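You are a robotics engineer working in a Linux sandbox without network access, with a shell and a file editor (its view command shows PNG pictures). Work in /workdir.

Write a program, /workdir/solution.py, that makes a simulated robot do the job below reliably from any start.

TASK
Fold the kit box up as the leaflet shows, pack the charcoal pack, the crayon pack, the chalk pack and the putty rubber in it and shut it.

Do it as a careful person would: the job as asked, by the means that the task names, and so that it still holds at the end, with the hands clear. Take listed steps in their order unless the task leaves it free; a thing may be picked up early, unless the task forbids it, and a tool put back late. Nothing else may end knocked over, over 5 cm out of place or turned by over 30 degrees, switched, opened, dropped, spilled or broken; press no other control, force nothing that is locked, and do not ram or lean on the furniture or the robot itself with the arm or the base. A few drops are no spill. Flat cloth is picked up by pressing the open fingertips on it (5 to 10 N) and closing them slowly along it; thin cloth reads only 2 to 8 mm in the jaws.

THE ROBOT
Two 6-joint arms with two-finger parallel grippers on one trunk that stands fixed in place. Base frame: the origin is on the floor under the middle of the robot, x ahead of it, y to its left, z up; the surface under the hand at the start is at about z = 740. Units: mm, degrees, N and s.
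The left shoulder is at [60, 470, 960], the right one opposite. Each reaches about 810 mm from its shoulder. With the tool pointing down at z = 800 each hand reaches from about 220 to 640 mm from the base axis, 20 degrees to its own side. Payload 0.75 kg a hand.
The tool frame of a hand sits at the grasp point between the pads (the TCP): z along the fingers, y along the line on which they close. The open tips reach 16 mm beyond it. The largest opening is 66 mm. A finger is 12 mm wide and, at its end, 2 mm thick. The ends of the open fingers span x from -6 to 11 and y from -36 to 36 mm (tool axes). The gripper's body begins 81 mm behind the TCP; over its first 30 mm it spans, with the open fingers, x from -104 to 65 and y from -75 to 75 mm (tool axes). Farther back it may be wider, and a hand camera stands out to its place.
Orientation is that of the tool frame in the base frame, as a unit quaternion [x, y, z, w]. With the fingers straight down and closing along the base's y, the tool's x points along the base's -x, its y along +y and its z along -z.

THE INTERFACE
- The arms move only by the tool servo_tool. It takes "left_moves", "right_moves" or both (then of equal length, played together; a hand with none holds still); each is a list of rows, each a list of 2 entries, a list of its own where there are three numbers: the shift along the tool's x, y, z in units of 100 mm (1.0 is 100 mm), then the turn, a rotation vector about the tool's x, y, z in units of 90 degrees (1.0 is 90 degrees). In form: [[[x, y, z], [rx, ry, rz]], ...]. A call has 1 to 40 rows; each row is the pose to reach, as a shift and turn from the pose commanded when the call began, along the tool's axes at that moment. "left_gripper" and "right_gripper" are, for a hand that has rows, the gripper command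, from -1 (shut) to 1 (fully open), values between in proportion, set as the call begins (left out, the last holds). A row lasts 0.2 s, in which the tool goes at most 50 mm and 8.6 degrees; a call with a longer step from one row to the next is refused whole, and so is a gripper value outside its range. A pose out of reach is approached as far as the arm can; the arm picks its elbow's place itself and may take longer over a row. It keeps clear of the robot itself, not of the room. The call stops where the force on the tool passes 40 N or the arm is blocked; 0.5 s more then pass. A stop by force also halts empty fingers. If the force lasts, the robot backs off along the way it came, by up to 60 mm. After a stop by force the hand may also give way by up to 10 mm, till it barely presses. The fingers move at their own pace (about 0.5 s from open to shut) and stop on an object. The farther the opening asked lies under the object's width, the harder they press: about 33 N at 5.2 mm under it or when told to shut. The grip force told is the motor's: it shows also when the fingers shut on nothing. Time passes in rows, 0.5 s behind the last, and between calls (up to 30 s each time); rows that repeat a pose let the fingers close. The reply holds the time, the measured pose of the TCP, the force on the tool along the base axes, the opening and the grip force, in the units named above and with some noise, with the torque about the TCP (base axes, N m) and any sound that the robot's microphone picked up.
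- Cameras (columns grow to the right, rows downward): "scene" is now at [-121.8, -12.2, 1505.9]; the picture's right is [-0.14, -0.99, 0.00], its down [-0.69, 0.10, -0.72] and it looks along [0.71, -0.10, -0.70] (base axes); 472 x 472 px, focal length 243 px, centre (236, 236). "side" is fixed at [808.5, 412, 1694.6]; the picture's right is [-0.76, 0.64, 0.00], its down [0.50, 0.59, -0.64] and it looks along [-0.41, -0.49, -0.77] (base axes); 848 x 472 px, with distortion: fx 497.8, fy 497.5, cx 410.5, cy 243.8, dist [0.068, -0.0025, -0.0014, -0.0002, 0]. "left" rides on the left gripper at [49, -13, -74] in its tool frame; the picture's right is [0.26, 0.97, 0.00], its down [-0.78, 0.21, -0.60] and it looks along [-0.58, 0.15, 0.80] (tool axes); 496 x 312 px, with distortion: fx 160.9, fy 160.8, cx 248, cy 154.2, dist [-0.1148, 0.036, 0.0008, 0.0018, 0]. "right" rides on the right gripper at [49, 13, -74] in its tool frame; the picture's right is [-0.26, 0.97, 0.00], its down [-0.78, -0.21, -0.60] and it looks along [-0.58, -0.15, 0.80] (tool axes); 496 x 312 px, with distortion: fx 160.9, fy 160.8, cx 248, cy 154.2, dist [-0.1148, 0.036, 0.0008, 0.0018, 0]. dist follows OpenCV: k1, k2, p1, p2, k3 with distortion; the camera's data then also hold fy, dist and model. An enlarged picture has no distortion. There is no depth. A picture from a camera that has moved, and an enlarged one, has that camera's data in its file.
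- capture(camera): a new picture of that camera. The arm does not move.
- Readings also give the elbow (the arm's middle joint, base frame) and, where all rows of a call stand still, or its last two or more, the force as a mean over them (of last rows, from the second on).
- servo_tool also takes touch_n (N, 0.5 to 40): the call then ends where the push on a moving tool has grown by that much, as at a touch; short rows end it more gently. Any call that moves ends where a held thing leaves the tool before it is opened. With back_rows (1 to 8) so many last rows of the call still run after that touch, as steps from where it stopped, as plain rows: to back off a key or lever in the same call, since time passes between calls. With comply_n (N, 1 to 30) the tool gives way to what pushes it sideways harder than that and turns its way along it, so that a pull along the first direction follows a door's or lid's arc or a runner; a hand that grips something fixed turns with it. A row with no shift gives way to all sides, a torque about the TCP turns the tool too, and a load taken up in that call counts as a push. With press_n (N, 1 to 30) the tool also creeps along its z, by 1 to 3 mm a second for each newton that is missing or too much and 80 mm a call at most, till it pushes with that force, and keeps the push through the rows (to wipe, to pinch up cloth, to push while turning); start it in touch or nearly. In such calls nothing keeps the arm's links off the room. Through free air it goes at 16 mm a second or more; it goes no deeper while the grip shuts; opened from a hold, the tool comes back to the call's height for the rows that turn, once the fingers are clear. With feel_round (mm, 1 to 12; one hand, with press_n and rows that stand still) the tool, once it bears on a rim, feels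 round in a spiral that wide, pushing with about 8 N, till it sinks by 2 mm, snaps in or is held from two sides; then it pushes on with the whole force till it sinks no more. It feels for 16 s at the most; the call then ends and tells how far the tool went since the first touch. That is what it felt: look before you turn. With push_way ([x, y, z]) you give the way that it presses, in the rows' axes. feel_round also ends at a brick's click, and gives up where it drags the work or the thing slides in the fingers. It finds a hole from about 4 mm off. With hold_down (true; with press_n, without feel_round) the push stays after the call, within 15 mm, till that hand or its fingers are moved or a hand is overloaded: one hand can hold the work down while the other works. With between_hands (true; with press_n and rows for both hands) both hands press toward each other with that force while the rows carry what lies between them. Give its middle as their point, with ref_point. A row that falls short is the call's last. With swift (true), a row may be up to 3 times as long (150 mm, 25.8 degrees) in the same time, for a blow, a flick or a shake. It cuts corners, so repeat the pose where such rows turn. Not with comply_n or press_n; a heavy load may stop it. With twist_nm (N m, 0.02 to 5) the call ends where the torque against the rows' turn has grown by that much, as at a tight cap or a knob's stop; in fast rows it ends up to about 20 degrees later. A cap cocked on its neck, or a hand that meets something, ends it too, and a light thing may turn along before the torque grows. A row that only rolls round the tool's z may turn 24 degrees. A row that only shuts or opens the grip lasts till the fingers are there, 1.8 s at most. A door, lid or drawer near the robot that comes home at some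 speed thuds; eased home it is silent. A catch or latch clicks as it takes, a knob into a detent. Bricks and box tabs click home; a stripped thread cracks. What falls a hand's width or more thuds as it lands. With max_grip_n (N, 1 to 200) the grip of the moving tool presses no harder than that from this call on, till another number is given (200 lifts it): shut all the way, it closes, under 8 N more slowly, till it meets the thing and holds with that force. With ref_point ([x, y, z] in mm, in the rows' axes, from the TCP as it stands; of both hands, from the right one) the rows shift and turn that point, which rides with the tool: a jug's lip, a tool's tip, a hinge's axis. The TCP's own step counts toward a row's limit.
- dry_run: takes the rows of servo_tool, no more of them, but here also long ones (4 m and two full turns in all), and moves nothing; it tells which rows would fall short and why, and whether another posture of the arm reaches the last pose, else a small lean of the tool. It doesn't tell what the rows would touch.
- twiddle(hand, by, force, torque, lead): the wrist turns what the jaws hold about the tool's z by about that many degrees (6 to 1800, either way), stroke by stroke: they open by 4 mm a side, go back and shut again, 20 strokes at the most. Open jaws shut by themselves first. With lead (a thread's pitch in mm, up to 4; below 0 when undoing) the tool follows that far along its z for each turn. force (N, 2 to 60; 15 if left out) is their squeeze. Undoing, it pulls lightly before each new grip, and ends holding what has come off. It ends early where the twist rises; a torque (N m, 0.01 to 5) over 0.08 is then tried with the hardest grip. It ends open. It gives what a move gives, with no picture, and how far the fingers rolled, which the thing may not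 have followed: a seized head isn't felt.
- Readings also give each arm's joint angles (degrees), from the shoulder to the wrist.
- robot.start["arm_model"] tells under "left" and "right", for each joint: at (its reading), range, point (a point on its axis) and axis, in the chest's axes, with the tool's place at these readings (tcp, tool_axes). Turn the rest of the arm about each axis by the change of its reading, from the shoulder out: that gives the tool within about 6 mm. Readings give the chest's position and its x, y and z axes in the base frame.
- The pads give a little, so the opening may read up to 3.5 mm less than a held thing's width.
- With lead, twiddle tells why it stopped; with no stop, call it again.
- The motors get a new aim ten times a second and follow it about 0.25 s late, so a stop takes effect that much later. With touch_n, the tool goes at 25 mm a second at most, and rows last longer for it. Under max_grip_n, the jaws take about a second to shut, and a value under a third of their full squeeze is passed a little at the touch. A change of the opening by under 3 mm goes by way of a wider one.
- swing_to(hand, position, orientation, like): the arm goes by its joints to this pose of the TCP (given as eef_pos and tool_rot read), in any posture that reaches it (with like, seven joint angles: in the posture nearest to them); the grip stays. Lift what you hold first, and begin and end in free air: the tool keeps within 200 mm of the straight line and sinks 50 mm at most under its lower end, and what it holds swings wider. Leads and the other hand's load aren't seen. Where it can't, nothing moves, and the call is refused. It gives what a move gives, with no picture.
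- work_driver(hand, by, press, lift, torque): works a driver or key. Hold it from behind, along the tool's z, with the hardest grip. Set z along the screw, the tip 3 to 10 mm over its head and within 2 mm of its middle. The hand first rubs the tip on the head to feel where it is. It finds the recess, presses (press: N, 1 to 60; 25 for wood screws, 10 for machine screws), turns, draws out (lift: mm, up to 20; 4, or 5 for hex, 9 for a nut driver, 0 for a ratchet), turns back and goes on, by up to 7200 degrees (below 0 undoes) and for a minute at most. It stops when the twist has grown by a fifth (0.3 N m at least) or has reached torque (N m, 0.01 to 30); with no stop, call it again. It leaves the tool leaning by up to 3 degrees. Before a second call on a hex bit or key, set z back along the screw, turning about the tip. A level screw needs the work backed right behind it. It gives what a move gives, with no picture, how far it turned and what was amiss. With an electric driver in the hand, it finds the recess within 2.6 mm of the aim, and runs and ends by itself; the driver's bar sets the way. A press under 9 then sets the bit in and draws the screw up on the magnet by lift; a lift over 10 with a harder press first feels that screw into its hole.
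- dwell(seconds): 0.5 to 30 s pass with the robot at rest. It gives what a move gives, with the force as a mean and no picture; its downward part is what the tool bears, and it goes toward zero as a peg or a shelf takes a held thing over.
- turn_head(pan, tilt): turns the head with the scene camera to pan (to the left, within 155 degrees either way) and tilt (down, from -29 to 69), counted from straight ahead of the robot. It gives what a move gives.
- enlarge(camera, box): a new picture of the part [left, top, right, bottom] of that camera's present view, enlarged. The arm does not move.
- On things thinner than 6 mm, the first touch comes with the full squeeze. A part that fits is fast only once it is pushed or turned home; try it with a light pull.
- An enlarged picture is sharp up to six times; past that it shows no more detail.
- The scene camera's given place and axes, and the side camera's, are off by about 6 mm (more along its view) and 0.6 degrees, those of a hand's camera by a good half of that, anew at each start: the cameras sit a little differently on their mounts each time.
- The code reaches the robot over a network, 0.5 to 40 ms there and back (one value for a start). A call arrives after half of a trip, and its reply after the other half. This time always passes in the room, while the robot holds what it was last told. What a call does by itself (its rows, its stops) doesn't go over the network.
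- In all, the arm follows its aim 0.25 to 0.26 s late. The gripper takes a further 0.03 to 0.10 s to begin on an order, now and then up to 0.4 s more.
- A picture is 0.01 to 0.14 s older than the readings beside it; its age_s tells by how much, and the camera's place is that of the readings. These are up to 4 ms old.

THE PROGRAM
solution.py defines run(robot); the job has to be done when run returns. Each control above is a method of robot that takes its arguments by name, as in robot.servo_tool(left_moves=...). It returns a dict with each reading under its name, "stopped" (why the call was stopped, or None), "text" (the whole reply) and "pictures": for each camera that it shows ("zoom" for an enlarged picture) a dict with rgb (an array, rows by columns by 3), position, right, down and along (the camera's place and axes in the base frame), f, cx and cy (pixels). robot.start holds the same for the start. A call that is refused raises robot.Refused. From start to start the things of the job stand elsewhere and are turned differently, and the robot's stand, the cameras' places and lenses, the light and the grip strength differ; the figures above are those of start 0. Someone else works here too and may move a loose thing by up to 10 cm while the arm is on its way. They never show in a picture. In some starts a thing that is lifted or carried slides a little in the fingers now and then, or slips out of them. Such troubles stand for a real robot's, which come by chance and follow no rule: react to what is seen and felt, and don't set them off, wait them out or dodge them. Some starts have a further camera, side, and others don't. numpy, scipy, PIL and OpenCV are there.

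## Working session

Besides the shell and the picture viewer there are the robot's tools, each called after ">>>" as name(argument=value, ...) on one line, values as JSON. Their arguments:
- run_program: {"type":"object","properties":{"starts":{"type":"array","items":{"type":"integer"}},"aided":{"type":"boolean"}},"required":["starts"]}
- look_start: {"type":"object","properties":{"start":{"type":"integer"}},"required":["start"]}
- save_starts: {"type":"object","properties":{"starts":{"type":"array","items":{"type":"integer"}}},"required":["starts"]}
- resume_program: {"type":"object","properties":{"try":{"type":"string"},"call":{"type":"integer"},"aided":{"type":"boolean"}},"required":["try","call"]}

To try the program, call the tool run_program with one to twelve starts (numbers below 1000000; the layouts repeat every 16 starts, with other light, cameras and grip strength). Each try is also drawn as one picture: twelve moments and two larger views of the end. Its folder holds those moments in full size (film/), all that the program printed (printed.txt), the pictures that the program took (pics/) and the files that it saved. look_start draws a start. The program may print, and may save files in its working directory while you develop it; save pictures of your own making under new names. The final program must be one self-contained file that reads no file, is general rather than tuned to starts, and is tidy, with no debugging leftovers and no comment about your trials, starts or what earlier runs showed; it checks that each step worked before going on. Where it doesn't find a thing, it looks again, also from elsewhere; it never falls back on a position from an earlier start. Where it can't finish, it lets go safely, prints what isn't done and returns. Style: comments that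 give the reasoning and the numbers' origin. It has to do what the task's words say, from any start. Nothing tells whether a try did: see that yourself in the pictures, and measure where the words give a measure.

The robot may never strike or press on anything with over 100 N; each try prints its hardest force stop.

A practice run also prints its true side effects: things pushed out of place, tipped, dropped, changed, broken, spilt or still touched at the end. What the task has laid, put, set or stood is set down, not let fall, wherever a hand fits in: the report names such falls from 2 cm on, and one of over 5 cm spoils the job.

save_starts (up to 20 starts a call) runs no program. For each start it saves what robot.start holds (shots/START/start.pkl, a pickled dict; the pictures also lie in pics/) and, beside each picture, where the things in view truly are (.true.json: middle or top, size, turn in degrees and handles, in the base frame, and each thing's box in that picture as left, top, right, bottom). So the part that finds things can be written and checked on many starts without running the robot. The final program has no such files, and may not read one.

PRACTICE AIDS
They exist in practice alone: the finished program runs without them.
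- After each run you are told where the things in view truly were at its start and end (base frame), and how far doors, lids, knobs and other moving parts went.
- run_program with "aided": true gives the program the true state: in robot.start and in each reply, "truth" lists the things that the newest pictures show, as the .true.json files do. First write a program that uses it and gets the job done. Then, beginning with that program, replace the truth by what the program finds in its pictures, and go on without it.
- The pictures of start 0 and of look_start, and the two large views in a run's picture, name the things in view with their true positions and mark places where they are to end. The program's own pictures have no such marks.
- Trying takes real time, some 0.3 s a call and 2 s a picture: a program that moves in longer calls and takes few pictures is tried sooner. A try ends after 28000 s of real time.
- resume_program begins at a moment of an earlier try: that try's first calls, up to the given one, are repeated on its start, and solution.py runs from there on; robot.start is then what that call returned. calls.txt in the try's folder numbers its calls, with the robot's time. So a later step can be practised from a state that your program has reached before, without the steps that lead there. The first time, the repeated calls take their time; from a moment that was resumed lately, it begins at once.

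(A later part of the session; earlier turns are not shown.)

```bash
cd /workdir && cat src/c_see.py src/c2_find.py
```

```text
# ---------------------------------------------------------------------------------------------------- seeing
# One vector holds all that is estimated from pictures.  For each arm: six joint zeros, then shift and turn of its
# camera on the gripper.  Then shift and turn of the scene camera, x, y and yaw of the box, and its crease angles.
ARM_AT = {'left': 0, 'right': 12}
SCENE_AT, BOX_AT, CREASE_AT = 24, 30, 33
# Spreads to begin with, from the errors that the interface names; the wrist's zeros are the least sure.
SPREAD = np.r_[[1.2, 1.2, 1.2, 3, 2, 3, 4, 4, 4, .2, .2, .2] * 2, [5] * 3, [.5] * 3, 10, 10, 3, [.3] * len(CREASES)]
FLEX = np.array([0, 0, .4, 0, 0, 0])                 # what the links bend, as a share of the joints' sag
CARD_OVER_TABLE = .39                                # the card's warmth less the blue table's, in any light


def true_joints(side, q, zero):
    return q + zero + FLEX * joint_load(side, q)[0]


def sample(image, uv):
    grid = np.float32(np.clip(uv, -9, 9999).reshape(len(uv), -1, 2))
    return cv2.remap(image, grid[..., 0], grid[..., 1], cv2.INTER_LINEAR).reshape(uv.shape[:-1] + image.shape[2:])


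class View:
    """A picture, freed of distortion, with its camera as the robot tells it."""

    def __init__(self, camera, picture, joints, spheres):
        self.camera, self.joints, self.spheres = camera, joints, spheres
        self.rgb, self.f = picture['rgb'], picture['f']
        self.centre = np.array([picture['cx'], picture['cy']]) - .5
        if 'dist' in picture:
            lens = np.array([[self.f, 0, self.centre[0]], [0, picture['fy'], self.centre[1]], [0, 0, 1]])
            border = np.array([60, 30])              # straightening a wide lens spreads the picture
            self.centre = self.centre + border
            plain = np.array([[self.f, 0, self.centre[0]], [0, self.f, self.centre[1]], [0, 0, 1]])
            size = tuple(int(n) for n in np.array(self.rgb.shape[1::-1]) + 2 * border)
            maps = cv2.initUndistortRectifyMap(lens, np.array(picture['dist'], float), None, plain, size, cv2.CV_32FC1)
            self.rgb = cv2.remap(self.rgb, *maps, cv2.INTER_LINEAR)
        self.size = np.array(self.rgb.shape[1::-1])
        left, _, right = np.linalg.svd(np.column_stack([picture['right'], picture['down'], picture['along']]))
        self.told = np.array(picture['position'], float), left @ right
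        smooth = cv2.GaussianBlur(np.float32(self.rgb), (0, 0), .6)
        red, green, blue = cv2.split(smooth)
        self.warmth = (red - blue) / (red + blue + 16)
        self.green = (2 * green - red - blue) / (2 * green + red + blue + 32)
        self.light = np.log(smooth.mean(2) + 8)
        # The colour cast differs between cameras, so the card's warmth is taken from the table's middle in the picture.
        spots = np.array(list(product(range(230, 570, 8), range(-400, 400, 8), [TABLE])))
        warm = sample(self.warmth, self.pixels(self.told, spots))
        self.card = np.percentile(warm[warm > .13], 60) if np.sum(warm > .13) > 30 else .27

    def pose(self, state):
        """The camera's true place and axes according to a state."""
        eye, axes = self.told
        if self.camera == 'scene':
            return eye + state[SCENE_AT:SCENE_AT + 3], turn(state[SCENE_AT + 3:SCENE_AT + 6]) @ axes
        arm, side = state[ARM_AT[self.camera]:][:12], 1 if self.camera == 'left' else -1
        p0, R0 = arm_chain(side, self.joints)[:2]
        p, R = arm_chain(side, true_joints(side, self.joints, arm[:6]))[:2]
        return p + R @ ((eye - p0) @ R0 + arm[6:9]), R @ turn(arm[9:]) @ R0.T @ axes

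    def moved(self, joints, spheres):
        """This hand camera's view as it would be from other joint readings, for planning (the picture is the old one)."""
        side, view = 1 if self.camera == 'left' else -1, copy(self)
        (p0, R0), (p, R) = arm_chain(side, self.joints)[:2], arm_chain(side, joints)[:2]
        view.joints, view.spheres = joints, spheres
        view.told = p + R @ R0.T @ (self.told[0] - p0), R @ R0.T @ self.told[1]
        return view

    def unknowns(self):
        return range(SCENE_AT, BOX_AT) if self.camera == 'scene' else range(ARM_AT[self.camera], ARM_AT[self.camera] + 12)

    def pixels(self, pose, points):
        seen = (points - pose[0]) @ pose[1]
        return self.centre + self.f * seen[..., :2] / np.maximum(seen[..., 2:], 1e-3)

    def rays(self, pose, pixels):
        """Rays through pixels, scaled to a depth of 1 mm."""
        return np.c_[(pixels - self.centre) / self.f, np.ones(len(pixels))] @ pose[1].T

    def hidden(self, pose, points):
        """Which points the arms may hide."""
        centres, radii = self.spheres[0] - pose[0], self.spheres[1]
        apart = np.linalg.norm(centres, axis=1)
        sight = points - pose[0]
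        far = np.linalg.norm(sight, axis=1)[:, None]
        along = sight @ centres.T / far
        return np.any((apart > 1.3 * radii) & (along > 0) & (along < far) & (apart ** 2 - along ** 2 < radii ** 2), 1)


def box_of(state):
    return Box(*state[BOX_AT:CREASE_AT], dict(zip(CREASES, state[CREASE_AT:])))


class Outline:
    """The box's edge points that a view should show, each with the line of pixels across it."""

    def __init__(self, view, pose, box):
        points, outward, normal = box.edges()
        depth = (points - pose[0]) @ pose[1][:, 2]
        middle = view.pixels(pose, points)
        along = view.pixels(pose, points + np.cross(normal, outward)) - middle
        across = np.c_[along[:, 1], -along[:, 0]] / np.maximum(np.linalg.norm(along, axis=1), 1e-6)[:, None]
        across *= np.sign(np.sum(across * (view.pixels(pose, points + outward) - middle), 1) + 1e-9)[:, None]
        # Of the card's two faces, the one that lies farther out in the picture makes the outline.
        thick = np.sum(across * (view.pixels(pose, points + HALF * normal) - middle), 1)
        face = np.where(thick > 0, HALF, -HALF)
        pixel = middle + np.abs(thick)[:, None] * across
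        keep = np.nonzero((depth > 25) & np.all((pixel > 3) & (pixel < view.size - 4), 1)
                          & ~view.hidden(pose, points))[0]
        step = np.clip(5 * view.f / depth[keep], 3, 8)[:, None] * across[keep]
        own, near, far = (box.first_hit(pose[0], view.rays(pose, p)) - depth[keep]
                          for p in (middle[keep] - .3 * step, pixel[keep] + .4 * step, pixel[keep] + step))
        free = (own > -12) & (np.minimum(near, far) > 12) & (np.isinf(near) == np.isinf(far))
        self.index = i = keep[free]
        self.on_table = np.isinf(far[free])
        self.face, self.pixel, self.across, self.found = face[i], pixel[i], across[i], pixel[i]
        self.cut = np.where(np.sum(outward[i] * (pose[0] - points[i]), 1) > 0, 2 * np.abs(thick[i]), 0)

    def evidence(self, view, offsets):
        """How much the picture looks like the edge at each of these half-pixel offsets across it."""
        steps = np.arange(offsets[0] - 4, offsets[-1] + 4.1, .5)
        line = self.pixel[:, None] + steps[None, :, None] * self.across[:, None]
        warmth, light = sample(view.warmth, line), sample(view.light, line)
        k = np.arange(len(offsets)) + 8

        def mean(profile, first, last):
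            total = np.c_[np.zeros(len(profile)), np.cumsum(profile, 1)]
            return (total[:, k + last + 1] - total[:, k + first]) / (last - first + 1)

        # Card inside and blue table outside; the robot is neither, but grey.
        inside, outside = mean(warmth, -8, -3) - view.card, mean(warmth, 3, 8) - view.card
        fits = (inside > -.14) & (outside < -.8 * CARD_OVER_TABLE) & (mean(light, 3, 8) > np.log(24))
        against_table = np.where(fits, (mean(warmth, -3, -1) - mean(warmth, 1, 3)) / CARD_OVER_TABLE, 0)
        return np.where(self.on_table[:, None], against_table, 0)

    def match(self, view, reach):
        """Looks for each edge point within reach pixels, and keeps those that are found."""
        self.wanted = self.index
        if not len(self.index):
            return
        offsets = np.arange(-reach, reach + .1, .5)
        score = self.evidence(view, offsets)
        best = np.argmax(score * (1 - .4 * (offsets / reach) ** 2), 1)
        rows, j = np.arange(len(best)), np.clip(best, 1, len(offsets) - 2)
        a, b, c = score[rows, j - 1], score[rows, j], score[rows, j + 1]
        shift = offsets[j] + .5 * np.clip(.5 * (a - c) / np.minimum(a - 2 * b + c, -1e-6), -1, 1)
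        good = (j == best) & (b > .12)
        self.found = self.pixel + shift[:, None] * self.across
        self.keep(good)

    def keep(self, which):
        self.index, self.face, self.across, self.found = (
            values[which] for values in (self.index, self.face, self.across, self.found))


def equations(view, outline, state, scale):
    """Normal equations for the state from one view, and the misses in pixels.  Misses beyond scale count little."""
    pose, box = view.pose(state), box_of(state)
    points, _, normal = box.edges()
    points = points[outline.index] + outline.face[:, None] * normal[outline.index]
    miss = np.sum(outline.across * (view.pixels(pose, points) - outline.found), 1)
    seen = (points - pose[0]) @ pose[1]
    # Change of the miss per mm that the point moves.
    slope = (np.c_[outline.across, -np.sum(outline.across * seen[:, :2], 1) / seen[:, 2]]
             * (view.f / seen[:, 2:])) @ pose[1].T
    by_camera = -np.c_[slope, np.radians(np.cross(points - pose[0], slope))]
    J = np.zeros((len(miss), len(state)))
    for i in view.unknowns():
        moved = view.pose(state + .01 * (np.arange(len(state)) == i))
        J[:, i] = by_camera @ np.r_[moved[0] - pose[0], turn_of(moved[1] @ pose[1].T)] / .01
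    J[:, BOX_AT:CREASE_AT] = np.c_[slope[:, :2], np.radians(np.cross(points - box.origin, slope)[:, 2])]
    for i, name in enumerate(CREASES):
        point, out, up = box.crease(name)
        J[:, CREASE_AT + i] = (np.radians(np.cross(points - point, slope) @ np.cross(out, up))
                               * MOVED_BY[EDGE_PANEL[outline.index], i])
    weight = 1 / (1 + (miss / scale) ** 2) ** 2 / (1.5 * scale) ** 2
    # Each picture has a small pose error of its own (play in the joints), which no number of edge points averages out.
    own = np.array([.3] * 3 + [.02] * 3 if view.camera == 'scene' else [.7] * 3 + [.15] * 3)
    shared = J.T @ (weight[:, None] * by_camera)
    takes = shared @ np.linalg.inv(by_camera.T @ (weight[:, None] * by_camera) + np.diag(own ** -2))
    return (J.T @ (weight[:, None] * J) - takes @ shared.T,
            J.T @ (weight * miss) - takes @ (by_camera.T @ (weight * miss)), miss)


class Estimate:
    """The state with its covariance; each look at the box corrects both (an iterated Kalman update)."""

    def __init__(self):
        self.state, self.cov = np.zeros(len(SPREAD)), np.diag(SPREAD ** 2)
        self.built = None, None

    @property
    def box(self):
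        if not np.array_equal(self.built[0], self.state):
            self.built = self.state.copy(), box_of(self.state)
        return self.built[1]

    def suppose(self, index, value, spread):
        """Forgets what was known of one unknown."""
        self.cov[index], self.cov[:, index] = 0, 0
        self.state[index], self.cov[index, index] = value, spread ** 2

    def place_box(self, x, y, yaw, spread=10.):
        for i, (value, s) in enumerate(((x, spread), (y, spread), (yaw, spread / 3))):
            self.suppose(BOX_AT + i, value, s)

    def set_crease(self, name, angle, spread=10.):
        self.suppose(CREASE_AT + CREASES.index(name), angle, spread)

    def promise(self, view):
        """The information that a view is expected to give.  Edges before card show less well than before the table."""
        outline = Outline(view, view.pose(self.state), self.box)
        outline.keep(outline.on_table | (outline.index % 4 == 0))
        return equations(view, outline, self.state, 1.5)[0]

    def fit(self, views, reaches):
        """State and covariance that fit the views, and for each view the edge points wanted and those that fit."""
        state, known = self.state.copy(), np.linalg.inv(self.cov)
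        for reach in reaches:
            outlines = [Outline(view, view.pose(state), box_of(state)) for view in views]
            for view, outline in zip(views, outlines):
                outline.match(view, reach)
            for scale in (max(reach / 2.5, 1), max(reach / 5, .8)):
                parts = [equations(view, outline, state, scale) for view, outline in zip(views, outlines)]
                information = known + sum(part[0] for part in parts)
                state -= np.linalg.solve(information, known @ (state - self.state) + sum(part[1] for part in parts))
        return state, np.linalg.inv(information), [
            (outline.wanted, outline.index[np.abs(part[2]) < 1.8]) for outline, part in zip(outlines, parts)]


# ---------------------------------------------------------------------------------------------------- finding
CELL = 4.                                            # mm per cell of the table's map
MAP_X, MAP_Y = np.arange(60, 900, CELL), np.arange(-800, 800, CELL)


def table_map(view, pose):
    """Warmth (less the card's), greenness and lightness of the picture, laid on the table's plane."""
    spots = np.dstack([*np.meshgrid(MAP_X, MAP_Y, indexing='ij'), np.full((len(MAP_X), len(MAP_Y)), TABLE)])
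    pixels = view.pixels(pose, spots)
    return sample(view.warmth, pixels) - view.card, sample(view.green, pixels), sample(view.light, pixels)


def find_box(view, pose, box, yaws):
    """Position and yaw at which the box's shadow, as cast from the camera, best covers the card in the picture."""
    warmth, green, light = table_map(view, pose)
    table = warmth < -.8 * CARD_OVER_TABLE
    card = (np.abs(warmth) < .1) & (np.abs(green - .01) < .06) & (light > np.median(light[table]) - .5)
    half = int(430 / CELL)
    votes = cv2.copyMakeBorder(np.float32(card) - np.float32(table), *[half] * 4, cv2.BORDER_CONSTANT)
    best = -np.inf, None
    for yaw in yaws:
        shape, trial = np.zeros((2 * half + 1,) * 2, np.uint8), Box(*box.origin[:2], yaw, box.angles)
        for name, (_, _, _, outline) in PANELS.items():
            rays = np.array([trial.on(name, *corner) for corner in outline]) - pose[0]
            corners = (pose[0] + rays * (TABLE - pose[0][2]) / rays[:, 2:] - trial.origin)[:, 1::-1] / CELL + half
            cv2.fillPoly(shape, [np.int32(np.round(corners * 16))], 1, shift=4)
        # Card counts inside the shape, table in a band round it.
        score = cv2.matchTemplate(votes, np.float32(2. * shape - cv2.dilate(shape, np.ones((15, 15)))), cv2.TM_CCORR)
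        i, j = np.unravel_index(np.argmax(score), score.shape)
        best = max(best, (score[i, j] / shape.sum(), (MAP_X[i], MAP_Y[j], yaw)), key=lambda found: found[0])
    return best


def find_leaflet(view, pose):
    """Middle of the leaflet's foot and the way into it: the near border of the pale patch behind the work."""
    warmth, green, light = table_map(view, pose)
    table = warmth < -.8 * CARD_OVER_TABLE
    pale = (warmth > -.27) & (warmth < -.08) & (np.abs(green) < .05) & (light > np.median(light[table]))
    pale &= (MAP_X > 480)[:, None] & (np.abs(MAP_Y) < 480)
    pale = cv2.morphologyEx(np.uint8(pale), cv2.MORPH_OPEN, np.ones((4, 4)))
    pale = cv2.morphologyEx(pale, cv2.MORPH_CLOSE, np.ones((9, 9)))
    near = np.where(pale.any(0), MAP_X[pale.argmax(0)], np.inf)
    columns = np.nonzero(near < 780)[0]
    best = np.zeros(0, int)
    for a, b in product(columns[::4], repeat=2):
        if 80 < MAP_Y[b] - MAP_Y[a] < 420 and abs(near[b] - near[a]) < .5 * (MAP_Y[b] - MAP_Y[a]):
            off = near[columns] - near[a] - (near[b] - near[a]) * (columns - a) / (b - a)
            if np.sum(np.abs(off) < 7) > len(best) and np.mean(off < -15) < .1:
                best = columns[np.abs(off) < 7]
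    if len(best) < 150 / CELL:
        return None
    slope, x = np.polyfit(MAP_Y[best], near[best], 1)
    y = np.mean(np.percentile(MAP_Y[best], [3, 97]))
    return np.array([x + slope * y, y, TABLE]), unit([1, -slope, 0])
```

```bash
cd /workdir && cat src/d_move.py
```

```text
# ---------------------------------------------------------------------------------------------------- moving
OPEN = 66.
# A true pose of the TCP, with the force that the hand is to exert there.
Pose = namedtuple('Pose', 'p R push', defaults=[np.zeros(3)])


def tip_at(point, R, y=0., push=(0., 0., 0.)):
    """The pose that brings a fingertip (see fingertip) to a point."""
    return Pose(point - R @ fingertip(y), R, np.array(push, float))


def shifted(pose, by):
    """The pose moved by a vector, exerting no force."""
    return Pose(pose.p + by, pose.R)


def backed(pose):
    """The pose from which a hand comes down on the work and to which it withdraws: its tips clear the 53 mm walls."""
    return shifted(pose, 70 * UP - 15 * pose.R[:, 2])


def between(a, b, share):
    return Pose(a.p + share * (b.p - a.p), a.R @ turn(share * turn_of(a.R.T @ b.R)), a.push + share * (b.push - a.push))


def in_rows(start, way, shift, rotation):
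    """Fills in a way (lists of one pose a hand) so that no row shifts or turns more than this, or adds over 6 N."""
    rows = [start]
    for station in way:
        pairs = list(zip(rows[-1], station))
        count = int(np.ceil(max(max(1, np.linalg.norm(b.p - a.p) / shift, np.linalg.norm(b.push - a.push) / 6,
                                    np.linalg.norm(turn_of(a.R.T @ b.R)) / rotation) for a, b in pairs)))
        rows += [[between(a, b, (i + 1) / count) for a, b in pairs] for i in range(count)]
    return rows[1:]


class Hand:
    """One arm: what is read of it, where it is meant to be, and the command that brings it there."""

    def __init__(self, name, known):
        self.name, self.side, self.known = name, 1 if name == 'left' else -1, known
        self.opening = OPEN
        self.play = np.zeros(6)          # which side of its friction band each joint was last driven to, -1 to 1

    def note(self, reply):
        self.read = arm_joints(self.side, np.array(reply[self.name + '_eef_pos'], float),
                               Rotation.from_quat(reply[self.name + '_tool_rot']).as_matrix())[0]
        self.width = reply[self.name + '_width']
        self.force = np.array(reply[self.name + '_ft_force'], float)

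    @property
    def zero(self):
        return self.known.state[ARM_AT[self.name]:][:6]

    @property
    def now(self):
        return Pose(*arm_chain(self.side, true_joints(self.side, self.read, self.zero))[:2])

    def restart(self):
        """Takes the arm's command to be where it stands, as at the start or after a stop."""
        self.aim, self.joints, self.play = self.now, self.read, np.zeros(6)
        self.sent = Pose(*arm_chain(self.side, self.read - joint_load(self.side, self.read)[0])[:2])
        self.adrift = True

    def command(self, pose):
        """The command for a true pose, ahead of it by what gravity, friction and the push take off the soft joints."""
        q = arm_joints(self.side, pose.p, pose.R)[0]
        _, _, axes, at = arm_chain(self.side, q)
        sag, friction = joint_load(self.side, q)
        q = q - self.zero - FLEX * sag
        self.play = np.clip(self.play + (q - self.joints) / .15, -1, 1)
        self.aim, self.joints = pose, q
        torque = np.sum(axes * np.cross(pose.p - at, pose.push), 1) / 1000
        return Pose(*arm_chain(self.side, q - sag + self.play * friction + torque / STIFFNESS)[:2])

    def margin(self, pose):
        return arm_joints(self.side, pose.p, pose.R)[1]

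    def spheres(self, pose=None, opening=None):
        pose = pose or self.now
        return hand_spheres(self.side, pose.p, pose.R, self.opening if opening is None else opening)


class Rig:
    """Both arms, and what they must keep clear of."""

    def __init__(self, robot):
        self.robot, self.known = robot, Estimate()
        self.hands = Hand('left', self.known), Hand('right', self.known)
        self.leaflet = None              # a point of its foot, and the way from there into it
        self.box_found = False
        for hand in self.hands:
            hand.note(robot.start)
            hand.restart()

    def call(self, control, **arguments):
        reply = getattr(self.robot, control)(**arguments)
        if 'left_eef_pos' in reply:
            for hand in self.hands:
                hand.note(reply)
        return reply

    def other(self, hand):
        return self.hands[hand is self.hands[0]]

    def move(self, hand, way, opening=None, step=20., **options):
        """Moves a hand along straight lines through the poses, by step mm a row, and returns the last reply."""
        if opening is not None:
            hand.opening = opening
            options[hand.name + '_gripper'] = float(np.clip(2 * opening / OPEN - 1, -1, 1))
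        return self.move_together([hand], [[pose] for pose in way], step, **options)

    def move_together(self, hands, way, step=20., go_on=3, **options):
        """Like move, but each station of the way holds a pose for each of the hands."""
        poses = in_rows([hand.aim for hand in hands], way, step, 7.5)
        for i, hand in enumerate(hands):
            if min(hand.margin(row[i]) for row in poses) < min(-2, hand.margin(hand.aim) - 1):
                raise Trouble('a pose is out of reach')
        commands = in_rows([hand.sent for hand in hands], [[hand.command(pose) for hand, pose in zip(hands, row)]
                                                           for row in poses], 49, 8.5)     # the limits for a row
        for first in range(0, len(commands), 40):
            part = commands[first:first + 40]
            for i, hand in enumerate(hands):
                p, R, _ = hand.sent
                options[hand.name + '_moves'] = [
                    [((row[i].p - p) @ R / 100).tolist(), (turn_of(R.T @ row[i].R) / 90).tolist()] for row in part]
            reply = self.call('servo_tool', **options)
            for hand, pose in zip(hands, part[-1]):
                hand.sent = pose
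            if reply['stopped'] or 'as far as the arm can' in reply['text']:
                for hand in self.hands:
                    hand.restart()
                # Card that touches both fingers in passing counts as a held thing to the robot.
                if 'left the tool' in str(reply['stopped']) and go_on:
                    done = np.argmin([np.linalg.norm(row[0].p - hands[0].aim.p) for row in poses])
                    return self.move_together(hands, poses[done:], step, go_on - 1, **options)
                raise Trouble(reply['stopped'] or 'a pose was not reached')
        return reply

    def grip(self, hand, opening, force=200):
        return self.move(hand, [hand.aim] * 4, opening, max_grip_n=force)

    def wait(self, seconds):
        return self.call('dwell', seconds=float(seconds))

    def room(self, spheres, box=None, touched=()):
        """Least gap from a hand to the table, the robot's plate, the leaflet and the card that it is not to touch."""
        centres, radii = spheres
        fingers = 2 * len(FINGER)
        # The plate that carries the arms ends at x = 185 and z = 838; a command lies up to 10 mm beside the hand, 30 below it.
        gaps = [np.min(centres[fingers:, 2] - radii[fingers:]) - TABLE,
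                np.min(np.maximum(centres[:, 0] - 195, centres[:, 2] - 868) - radii)]
        if self.box_found:
            card = (box or self.known.box).gaps(spheres)
            card[[NAMES.index(name) for name in touched], :fingers] = np.inf
            gaps.append(np.min(card))
        if self.leaflet is not None:
            # It is 420 mm wide and 300 mm high, and leans back by about a quarter of its height.
            foot, into = self.leaflet
            off = centres - foot
            gaps.append(np.min(np.max([.25 * off[:, 2] - off @ into, off[:, 2] - 300,
                                       np.abs(off @ np.cross(UP, into)) - 220], 0) - radii))
        return min(gaps)

    def clearance(self, hand, pose, opening=None):
        """Least gap from a hand at this pose to anything, the other arm included."""
        spheres = hand.spheres(pose, opening)
        return min(self.room(spheres), gap_between(spheres, self.other(hand).spheres()))

    def clearances(self, hand, pose, opening):
        """Gaps to the things, to the other arm, and from the fingertips to 14 mm over the table."""
        spheres = hand.spheres(pose, opening)
        return np.array([self.room(spheres), gap_between(spheres, self.other(hand).spheres()), pose.p[2] - TABLE - 30])

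    def route(self, hand, goal, height):
        """Poses to the goal, evenly by the joints, at this height over the table at least."""
        stations = [hand.aim] + [shifted(pose, max(0, TABLE + height - pose.p[2]) * UP) for pose in (hand.aim, goal)]
        joints = [arm_joints(hand.side, pose.p, pose.R)[0] for pose in stations + [goal]]
        for q in joints[1:3]:
            q[2] = max(q[2], 36)         # a raised pose may be out of reach; the elbow stays bent all the same
            q[:] = np.clip(q, *JOINT_RANGE.T)
        poses = []
        for a, b in zip(joints, joints[1:]):
            fine = [Pose(*arm_chain(hand.side, a + (b - a) * k)[:2]) for k in np.linspace(0, 1, 9)]
            count = int(np.ceil(8 * max(max(np.linalg.norm(d.p - c.p) / 42, np.linalg.norm(turn_of(c.R.T @ d.R)) / 7.4)
                                        for c, d in zip(fine, fine[1:])) - .05))
            poses += [Pose(*arm_chain(hand.side, a + (b - a) * (i + 1) / count)[:2]) for i in range(count)]
        return poses[:-1] + [goal]

    def travel(self, hand, goal, opening=None, height=0):
        """Goes through free air to a pose, by the lowest way that is clear."""
        wide = max(hand.opening, opening or 0)
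        ends = np.array([self.clearances(hand, pose, wide) for pose in (hand.aim, goal)])
        if ends[1, 1] < 0:
            raise NoWay('the other hand is in the way')
        need = np.minimum(ends.min(0), 20) - 3
        for over in (height, 130, 190, 260, 330):
            poses = self.route(hand, goal, max(over, height))
            if all(np.all(self.clearances(hand, pose, wide) >= need) for pose in poses):
                break
        else:
            raise NoWay('no clear way for the %s hand' % hand.name)
        self.move(hand, poses, opening, step=45)
        if hand.adrift and self.clearance(hand, goal) > 40 and goal.p[2] > TABLE + 100:
            self.anchor(hand)

    def anchor(self, hand):
        """Rows are relative to the last command, so an unknown one is replaced here by an absolute one."""
        try:
            self.call('swing_to', hand=hand.name, position=hand.sent.p.tolist(),
                      orientation=Rotation.from_matrix(hand.sent.R).as_quat().tolist(),
                      like=np.insert(hand.read, 2, 0).tolist())
            hand.adrift = False
        except self.robot.Refused:
            pass

    def park(self, hand):
        """Beside the table's middle and high up, where the hand hides nothing from the scene camera."""
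        goal = Pose(np.array([280., 520. * hand.side, 1020.]), tool_frame(-UP, np.array([0., 1., 0.])))
        if hand.adrift or np.linalg.norm(hand.aim.p - goal.p) > 20:
            self.travel(hand, goal)
```

```bash
cd /workdir && cat src/d2_look.py src/e_job.py
```

```text
# ---------------------------------------------------------------------------------------------------- looking
class Watcher(Rig):
    """Keeps the estimate of the box and of the arms' calibration up to date."""

    def __init__(self, robot):
        super().__init__(robot)
        self.dice = np.random.default_rng(0)
        self.last_view = {hand.name: self.view_of(hand.name, robot.start['pictures'][hand.name]) for hand in self.hands}

    def view_of(self, camera, picture):
        spheres = [np.concatenate(part) for part in zip(*(hand.spheres() for hand in self.hands))]
        return View(camera, picture, None if camera == 'scene' else self.hands[camera == 'right'].read, spheres)

    def picture(self, camera):
        self.last_view[camera] = self.view_of(camera, self.call('capture', camera=camera)['pictures'][camera])
        return self.last_view[camera]

    def close_up(self, points):
        """An enlarged scene picture of the part that holds these points."""
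        whole = self.last_view['scene']
        pixels = whole.pixels(whole.pose(self.known.state), points)
        half = min(np.ptp(pixels, axis=0).max() / 2 + 6, whole.size.min() / 2)
        middle = np.clip((pixels.min(0) + pixels.max(0)) / 2, half, whole.size - half)
        reply = self.call('enlarge', camera='scene', box=[int(n) for n in np.r_[middle - half, middle + half]])
        return self.view_of('scene', reply['pictures']['zoom'])

    def viewpoints(self, hand, targets, count):
        """Poses, drawn at random, from which the hand's camera looks at one of the targets."""
        view = self.last_view[hand.name]
        p, R = arm_chain(hand.side, view.joints)[:2]
        eye, axes = (view.told[0] - p) @ R, R.T @ view.told[1]
        poses = []
        for _ in range(40 * count):
            R = turn(np.r_[self.dice.normal(0, 17, 2), 0]) @ about_z(self.dice.uniform(0, 360)) @ about_y(170)
            # The fingers fill the picture's lower middle, so the target is put above them.
            sight = axes @ unit([self.dice.uniform(-.3, .3), -.15, 1]) * self.dice.uniform(190, 290)
            pose = Pose(targets[self.dice.integers(len(targets))] - R @ (eye + sight), R)
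            if pose.p[2] > TABLE + 85 and hand.margin(pose) > 6 and self.clearance(hand, pose) > 45:
                poses.append(pose)
                if len(poses) == count:
                    break
        return poses

    def survey(self, hand, targets, count):
        """Takes hand camera pictures from where they tell most about what is not known yet."""
        information, views = np.linalg.inv(self.known.cov), []
        options = []
        for pose in self.viewpoints(hand, targets, 14 + 4 * count):
            joints = arm_joints(hand.side, pose.p, pose.R)[0]
            view = self.last_view[hand.name].moved(joints - hand.zero, [np.concatenate(part) for part in zip(
                hand.spheres(pose), self.other(hand).spheres())])
            options.append((pose, joints, self.known.promise(view)))
        while options and len(views) < count:
            worth = [np.linalg.slogdet(information + gain)[1] - np.abs(joints - hand.joints).max() / 150
                     for _, joints, gain in options]
            pose, _, gain = options.pop(int(np.argmax(worth)))
            information = information + gain
            self.travel(hand, pose, height=85)
            views.append(self.picture(hand.name))
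        return views

    def update(self, views, reaches):
        """Corrects the estimate by the views, if most of the outline against the table is where the fit puts it."""
        state, cov, outlines = self.known.fit(views, reaches)
        wanted, fitting = (sum(len(pair[i]) for pair in outlines) for i in (0, 1))
        if fitting < max(30, .35 * wanted):
            return False
        self.known.state, self.known.cov = state, cov
        return True

    def overview(self):
        """Finds the box anywhere on the table, with the arms out of the way."""
        for hand in self.hands:
            self.park(hand)
        for tilt in (55, 45, 65):
            self.call('turn_head', pan=0, tilt=tilt)
            view = self.picture('scene')
            pose, box = view.pose(self.known.state), self.known.box
            yaws = box.yaw + np.arange(-48, 49, 3) if self.box_found else np.arange(-180, 180, 3)
            cover, place = find_box(view, pose, box, yaws)
            if cover > .6:
                self.known.place_box(*place)
                self.box_found = True
                self.leaflet = self.leaflet or find_leaflet(view, pose)
                return view
        raise Trouble('the box is not to be seen')

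    def calibrate(self):
        """The flat blank is a known pattern: views of it give the joints' zeros and the cameras' places."""
        self.overview()
        box = self.known.box
        views = [self.close_up(box.edges()[0])]
        for hand in self.hands:
            views += self.survey(hand, [box.at(u, v) for u in (-70, 70) for v in (-120, 0, 150, 300)], 6)
            self.park(hand)
        if not self.update(views, (40, 30, 20, 12, 8, 5, 3)):
            raise Trouble('the pictures do not fit the blank')



# ---------------------------------------------------------------------------------------------------- folding
CARD_TOP = 2 * HALF
HOLD = 18.                                           # N with which one hand holds the card down for the other
SLACK = 54.                                          # opening of a hand that folds with one finger
# A way for one hand to do something: poses to be checked, each with the box as it will be then, and their maker.
Plan = namedtuple('Plan', 'hand stations opening cost make', defaults=[None])


def held_for(angle):
    """A crease that is held for 8 s springs back to 0.63 of the angle, less 5 degrees."""
    return (angle + 5) / .63


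def rest_after(held):
    return .63 * held - 5


def leaning(hand, point, leans, swings=(0,), headings=(0, 90, 180, 270)):
    """Orientations that lean toward the hand's shoulder or swing from there, each with a small cost."""
    for lean, swing, heading in product(leans, swings, headings):
        if lean or not swing:
            away = about_z(swing) @ unit((point - shoulder(hand.side)) * [1, 1, 0])
            yield tool_frame(away * sind(lean) - UP * cosd(lean), np.cross(UP, away)) @ about_z(heading), lean / 15


def shut_tip(point, R, push=(0., 0., 0.)):
    """The pose that brings the lowest corner of the shut fingers' end (11 by 4 mm) down on a point."""
    return tip_at(point + (5.5 * abs(R[2, 0]) + 2 * abs(R[2, 1])) * UP, R, 0, push)


def against(point, normal, R, y=0., force=0., clear=0.):
    """The pose in which the foremost corner of a fingertip (or of both, if y is 0) pushes a point along the normal."""
    lead = 2 * abs(normal @ R[:, 1]) if y == 0 else 2 * max(0, np.sign(y) * normal @ R[:, 1])
    return tip_at(point - (5.5 * abs(normal @ R[:, 0]) + lead + clear) * normal, R, y, force * normal)


def tilted(toward, tilt, flip):
    """Fingers that point down and by this angle toward a level direction, and close along it."""
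    return tool_frame(toward * sind(tilt) - UP * cosd(tilt), flip * (toward * cosd(tilt) + UP * sind(tilt)))


def along_table(rows, stage):
    """The values at a fractional row number."""
    return [np.interp(stage, range(len(rows)), column) for column in zip(*rows)]


class Handler(Watcher):
    """Chooses hands and postures, and has one hand hold the box while the other works on it."""

    def ranked(self, plans, touched):
        """The plans within reach as (worth, plan, spheres), those with most room to joint limits and things first."""
        found = []
        for plan in plans:
            if all(plan.hand.margin(pose) > 0 for pose, _ in plan.stations):
                joints = np.array([arm_joints(plan.hand.side, pose.p, pose.R)[0] for pose, _ in plan.stations])
                spheres = [plan.hand.spheres(pose, plan.opening) for pose, _ in plan.stations]
                room = min(self.room(each, box, touched) for each, (_, box) in zip(spheres, plan.stations))
                if room > -4 and np.all(np.abs(np.diff(joints, axis=0)) < 120):      # no joint passes its end between them
                    margin = min(plan.hand.margin(pose) for pose, _ in plan.stations)
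                    found.append((min(margin, 10) + min(room, 15) - plan.cost, plan, spheres))
        return sorted(found, key=lambda entry: -entry[0])

    def best(self, plans, touched=()):
        for _, plan, _ in self.ranked(plans, touched):
            return plan
        raise Trouble('no hand can get there')

    def best_pair(self, strokes, touched, holds, pressed):
        """The stroke for one hand and the hold for the other that have most room, also to each other."""
        strokes, holds, best = self.ranked(strokes, touched), self.ranked(holds, pressed), (-np.inf,)
        for (worth, stroke, spheres), (more, hold, fixed) in product(strokes, holds):
            if hold.hand is not stroke.hand and worth + more + 20 > best[0]:
                gap = min(gap_between(each, fixed[0]) for each in spheres)
                if gap > 2 and worth + more + min(gap, 20) > best[0]:
                    best = worth + more + min(gap, 20), stroke, hold
        if len(best) == 1:
            raise Trouble('the two hands cannot get there together')
        return best[1:]

    def holds(self, panel, spots, boxes):
        """Ways to press a shut hand on a panel at one of the spots (u, v, cost), while the box passes these states."""
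        for hand, (u, v, cost) in product(self.hands, spots):
            point = boxes[0].on(panel, u, v) + HALF * UP
            for R, more in leaning(hand, point, (0, 20, 35, 45), (0, 35, -35)):
                yield Plan(hand, [(shut_tip(point, R), box) for box in boxes], 0, cost + more)

    def make_room(self, plan):
        """Parks the other hand unless it is well clear of a plan for one hand."""
        other = self.other(plan.hand)
        poses = [pose for pose, _ in plan.stations]
        if min(gap_between(plan.hand.spheres(pose), other.spheres()) for pose in poses + [backed(poses[0])]) < 90:
            self.park(other)

    def bring(self, goals):
        """Takes hands to their goals (hand, pose, opening) in the order that is free, or else parks one first."""
        waiting = list(goals)
        for attempt in range(6):
            for goal in waiting:
                try:
                    self.travel(*goal)
                except NoWay:
                    continue
                waiting = [other for other in waiting if other is not goal]
                break
            else:
                in_the_way = self.other(waiting[attempt % len(waiting)][0])
                self.park(in_the_way)
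                waiting = [goal for goal in goals if goal[0] is in_the_way or any(goal is other for other in waiting)]
            if not waiting:
                return
        raise NoWay("the hands are in each other's way")

    def held_move(self, hand, hold, way, opening=None, step=10., **options):
        """Moves a hand while the other presses on the card and takes up most of the sideways push."""
        if opening is not None:
            hand.opening = opening
            options[hand.name + '_gripper'] = float(np.clip(2 * opening / OPEN - 1, -1, 1))
        return self.move_together([hand, self.other(hand)], [
            [pose, hold._replace(push=-HOLD * UP - .6 * pose.push * [1, 1, 0])] for pose in way], step, **options)

    def take_places(self, stroke, hold, first):
        """Brings the holding hand down on the card and the other to the first pose of its stroke."""
        spot = hold.stations[0][0]
        self.bring([(hold.hand, backed(spot), 0), (stroke.hand, backed(first), stroke.opening)])
        self.move_together([stroke.hand, hold.hand], [[shifted(first, 8 * UP), shifted(spot, 8 * UP)], [first, spot]], 18)
        self.held_move(stroke.hand, spot, [first])
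        return spot

    def let_go(self):
        self.move_together(self.hands, [[shifted(hand.aim, 0) for hand in self.hands],
                                        [backed(hand.aim) for hand in self.hands]], 25)

    def drag(self, x, y, yaw):
        """Slides the box to a place under one shut hand at each end; fingers hold better on card than card on table."""
        box = self.known.box
        goal = Box(x, y, box.yaw + wrap(yaw - box.yaw), box.angles)
        stages = [Box(*(box.origin + (goal.origin - box.origin) * k)[:2], box.yaw + (goal.yaw - box.yaw) * k, box.angles)
                  for k in np.linspace(0, 1, 4)]
        ways = []
        for hand in self.hands:
            at_front = hand.side * box.way(0, -1)[1] > 0
            plans = [Plan(hand, [(shut_tip(b.at(u, v, CARD_TOP), about_z(b.yaw - stages[1].yaw) @ R), b) for b in stages],
                          0, cost + abs(u) / 25 + (v in (-60, 200)))
                     for u, v in product((-50, 0, 50), ((-130, -60) if box.angles['front'] < 8 else (-40, 0)) if at_front
                                         else (200, 300))
                     for R, cost in leaning(hand, stages[1].at(u, v), (0, 15, 30))]
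            ways.append([pose for pose, _ in self.best(plans, NAMES).stations])
        self.bring([(hand, backed(way[0]), 0) for hand, way in zip(self.hands, ways)])
        way = list(zip(*ways))
        self.move_together(self.hands, [[shifted(pose, 8 * UP) for pose in way[0]], way[0]], step=15)
        pulls = [unit(b.p - a.p + 1e-6) * min(1, np.linalg.norm(b.p - a.p) / 10) for a, b in zip(way[0], way[-1])]
        self.move_together(self.hands, [[pose._replace(push=-15 * UP) for pose in way[0]]] + [
            [pose._replace(push=6 * pull - 15 * UP) for pose, pull in zip(row, pulls)] for row in way], step=14)
        self.let_go()
        self.known.place_box(*goal.origin[:2], goal.yaw, 15)
```

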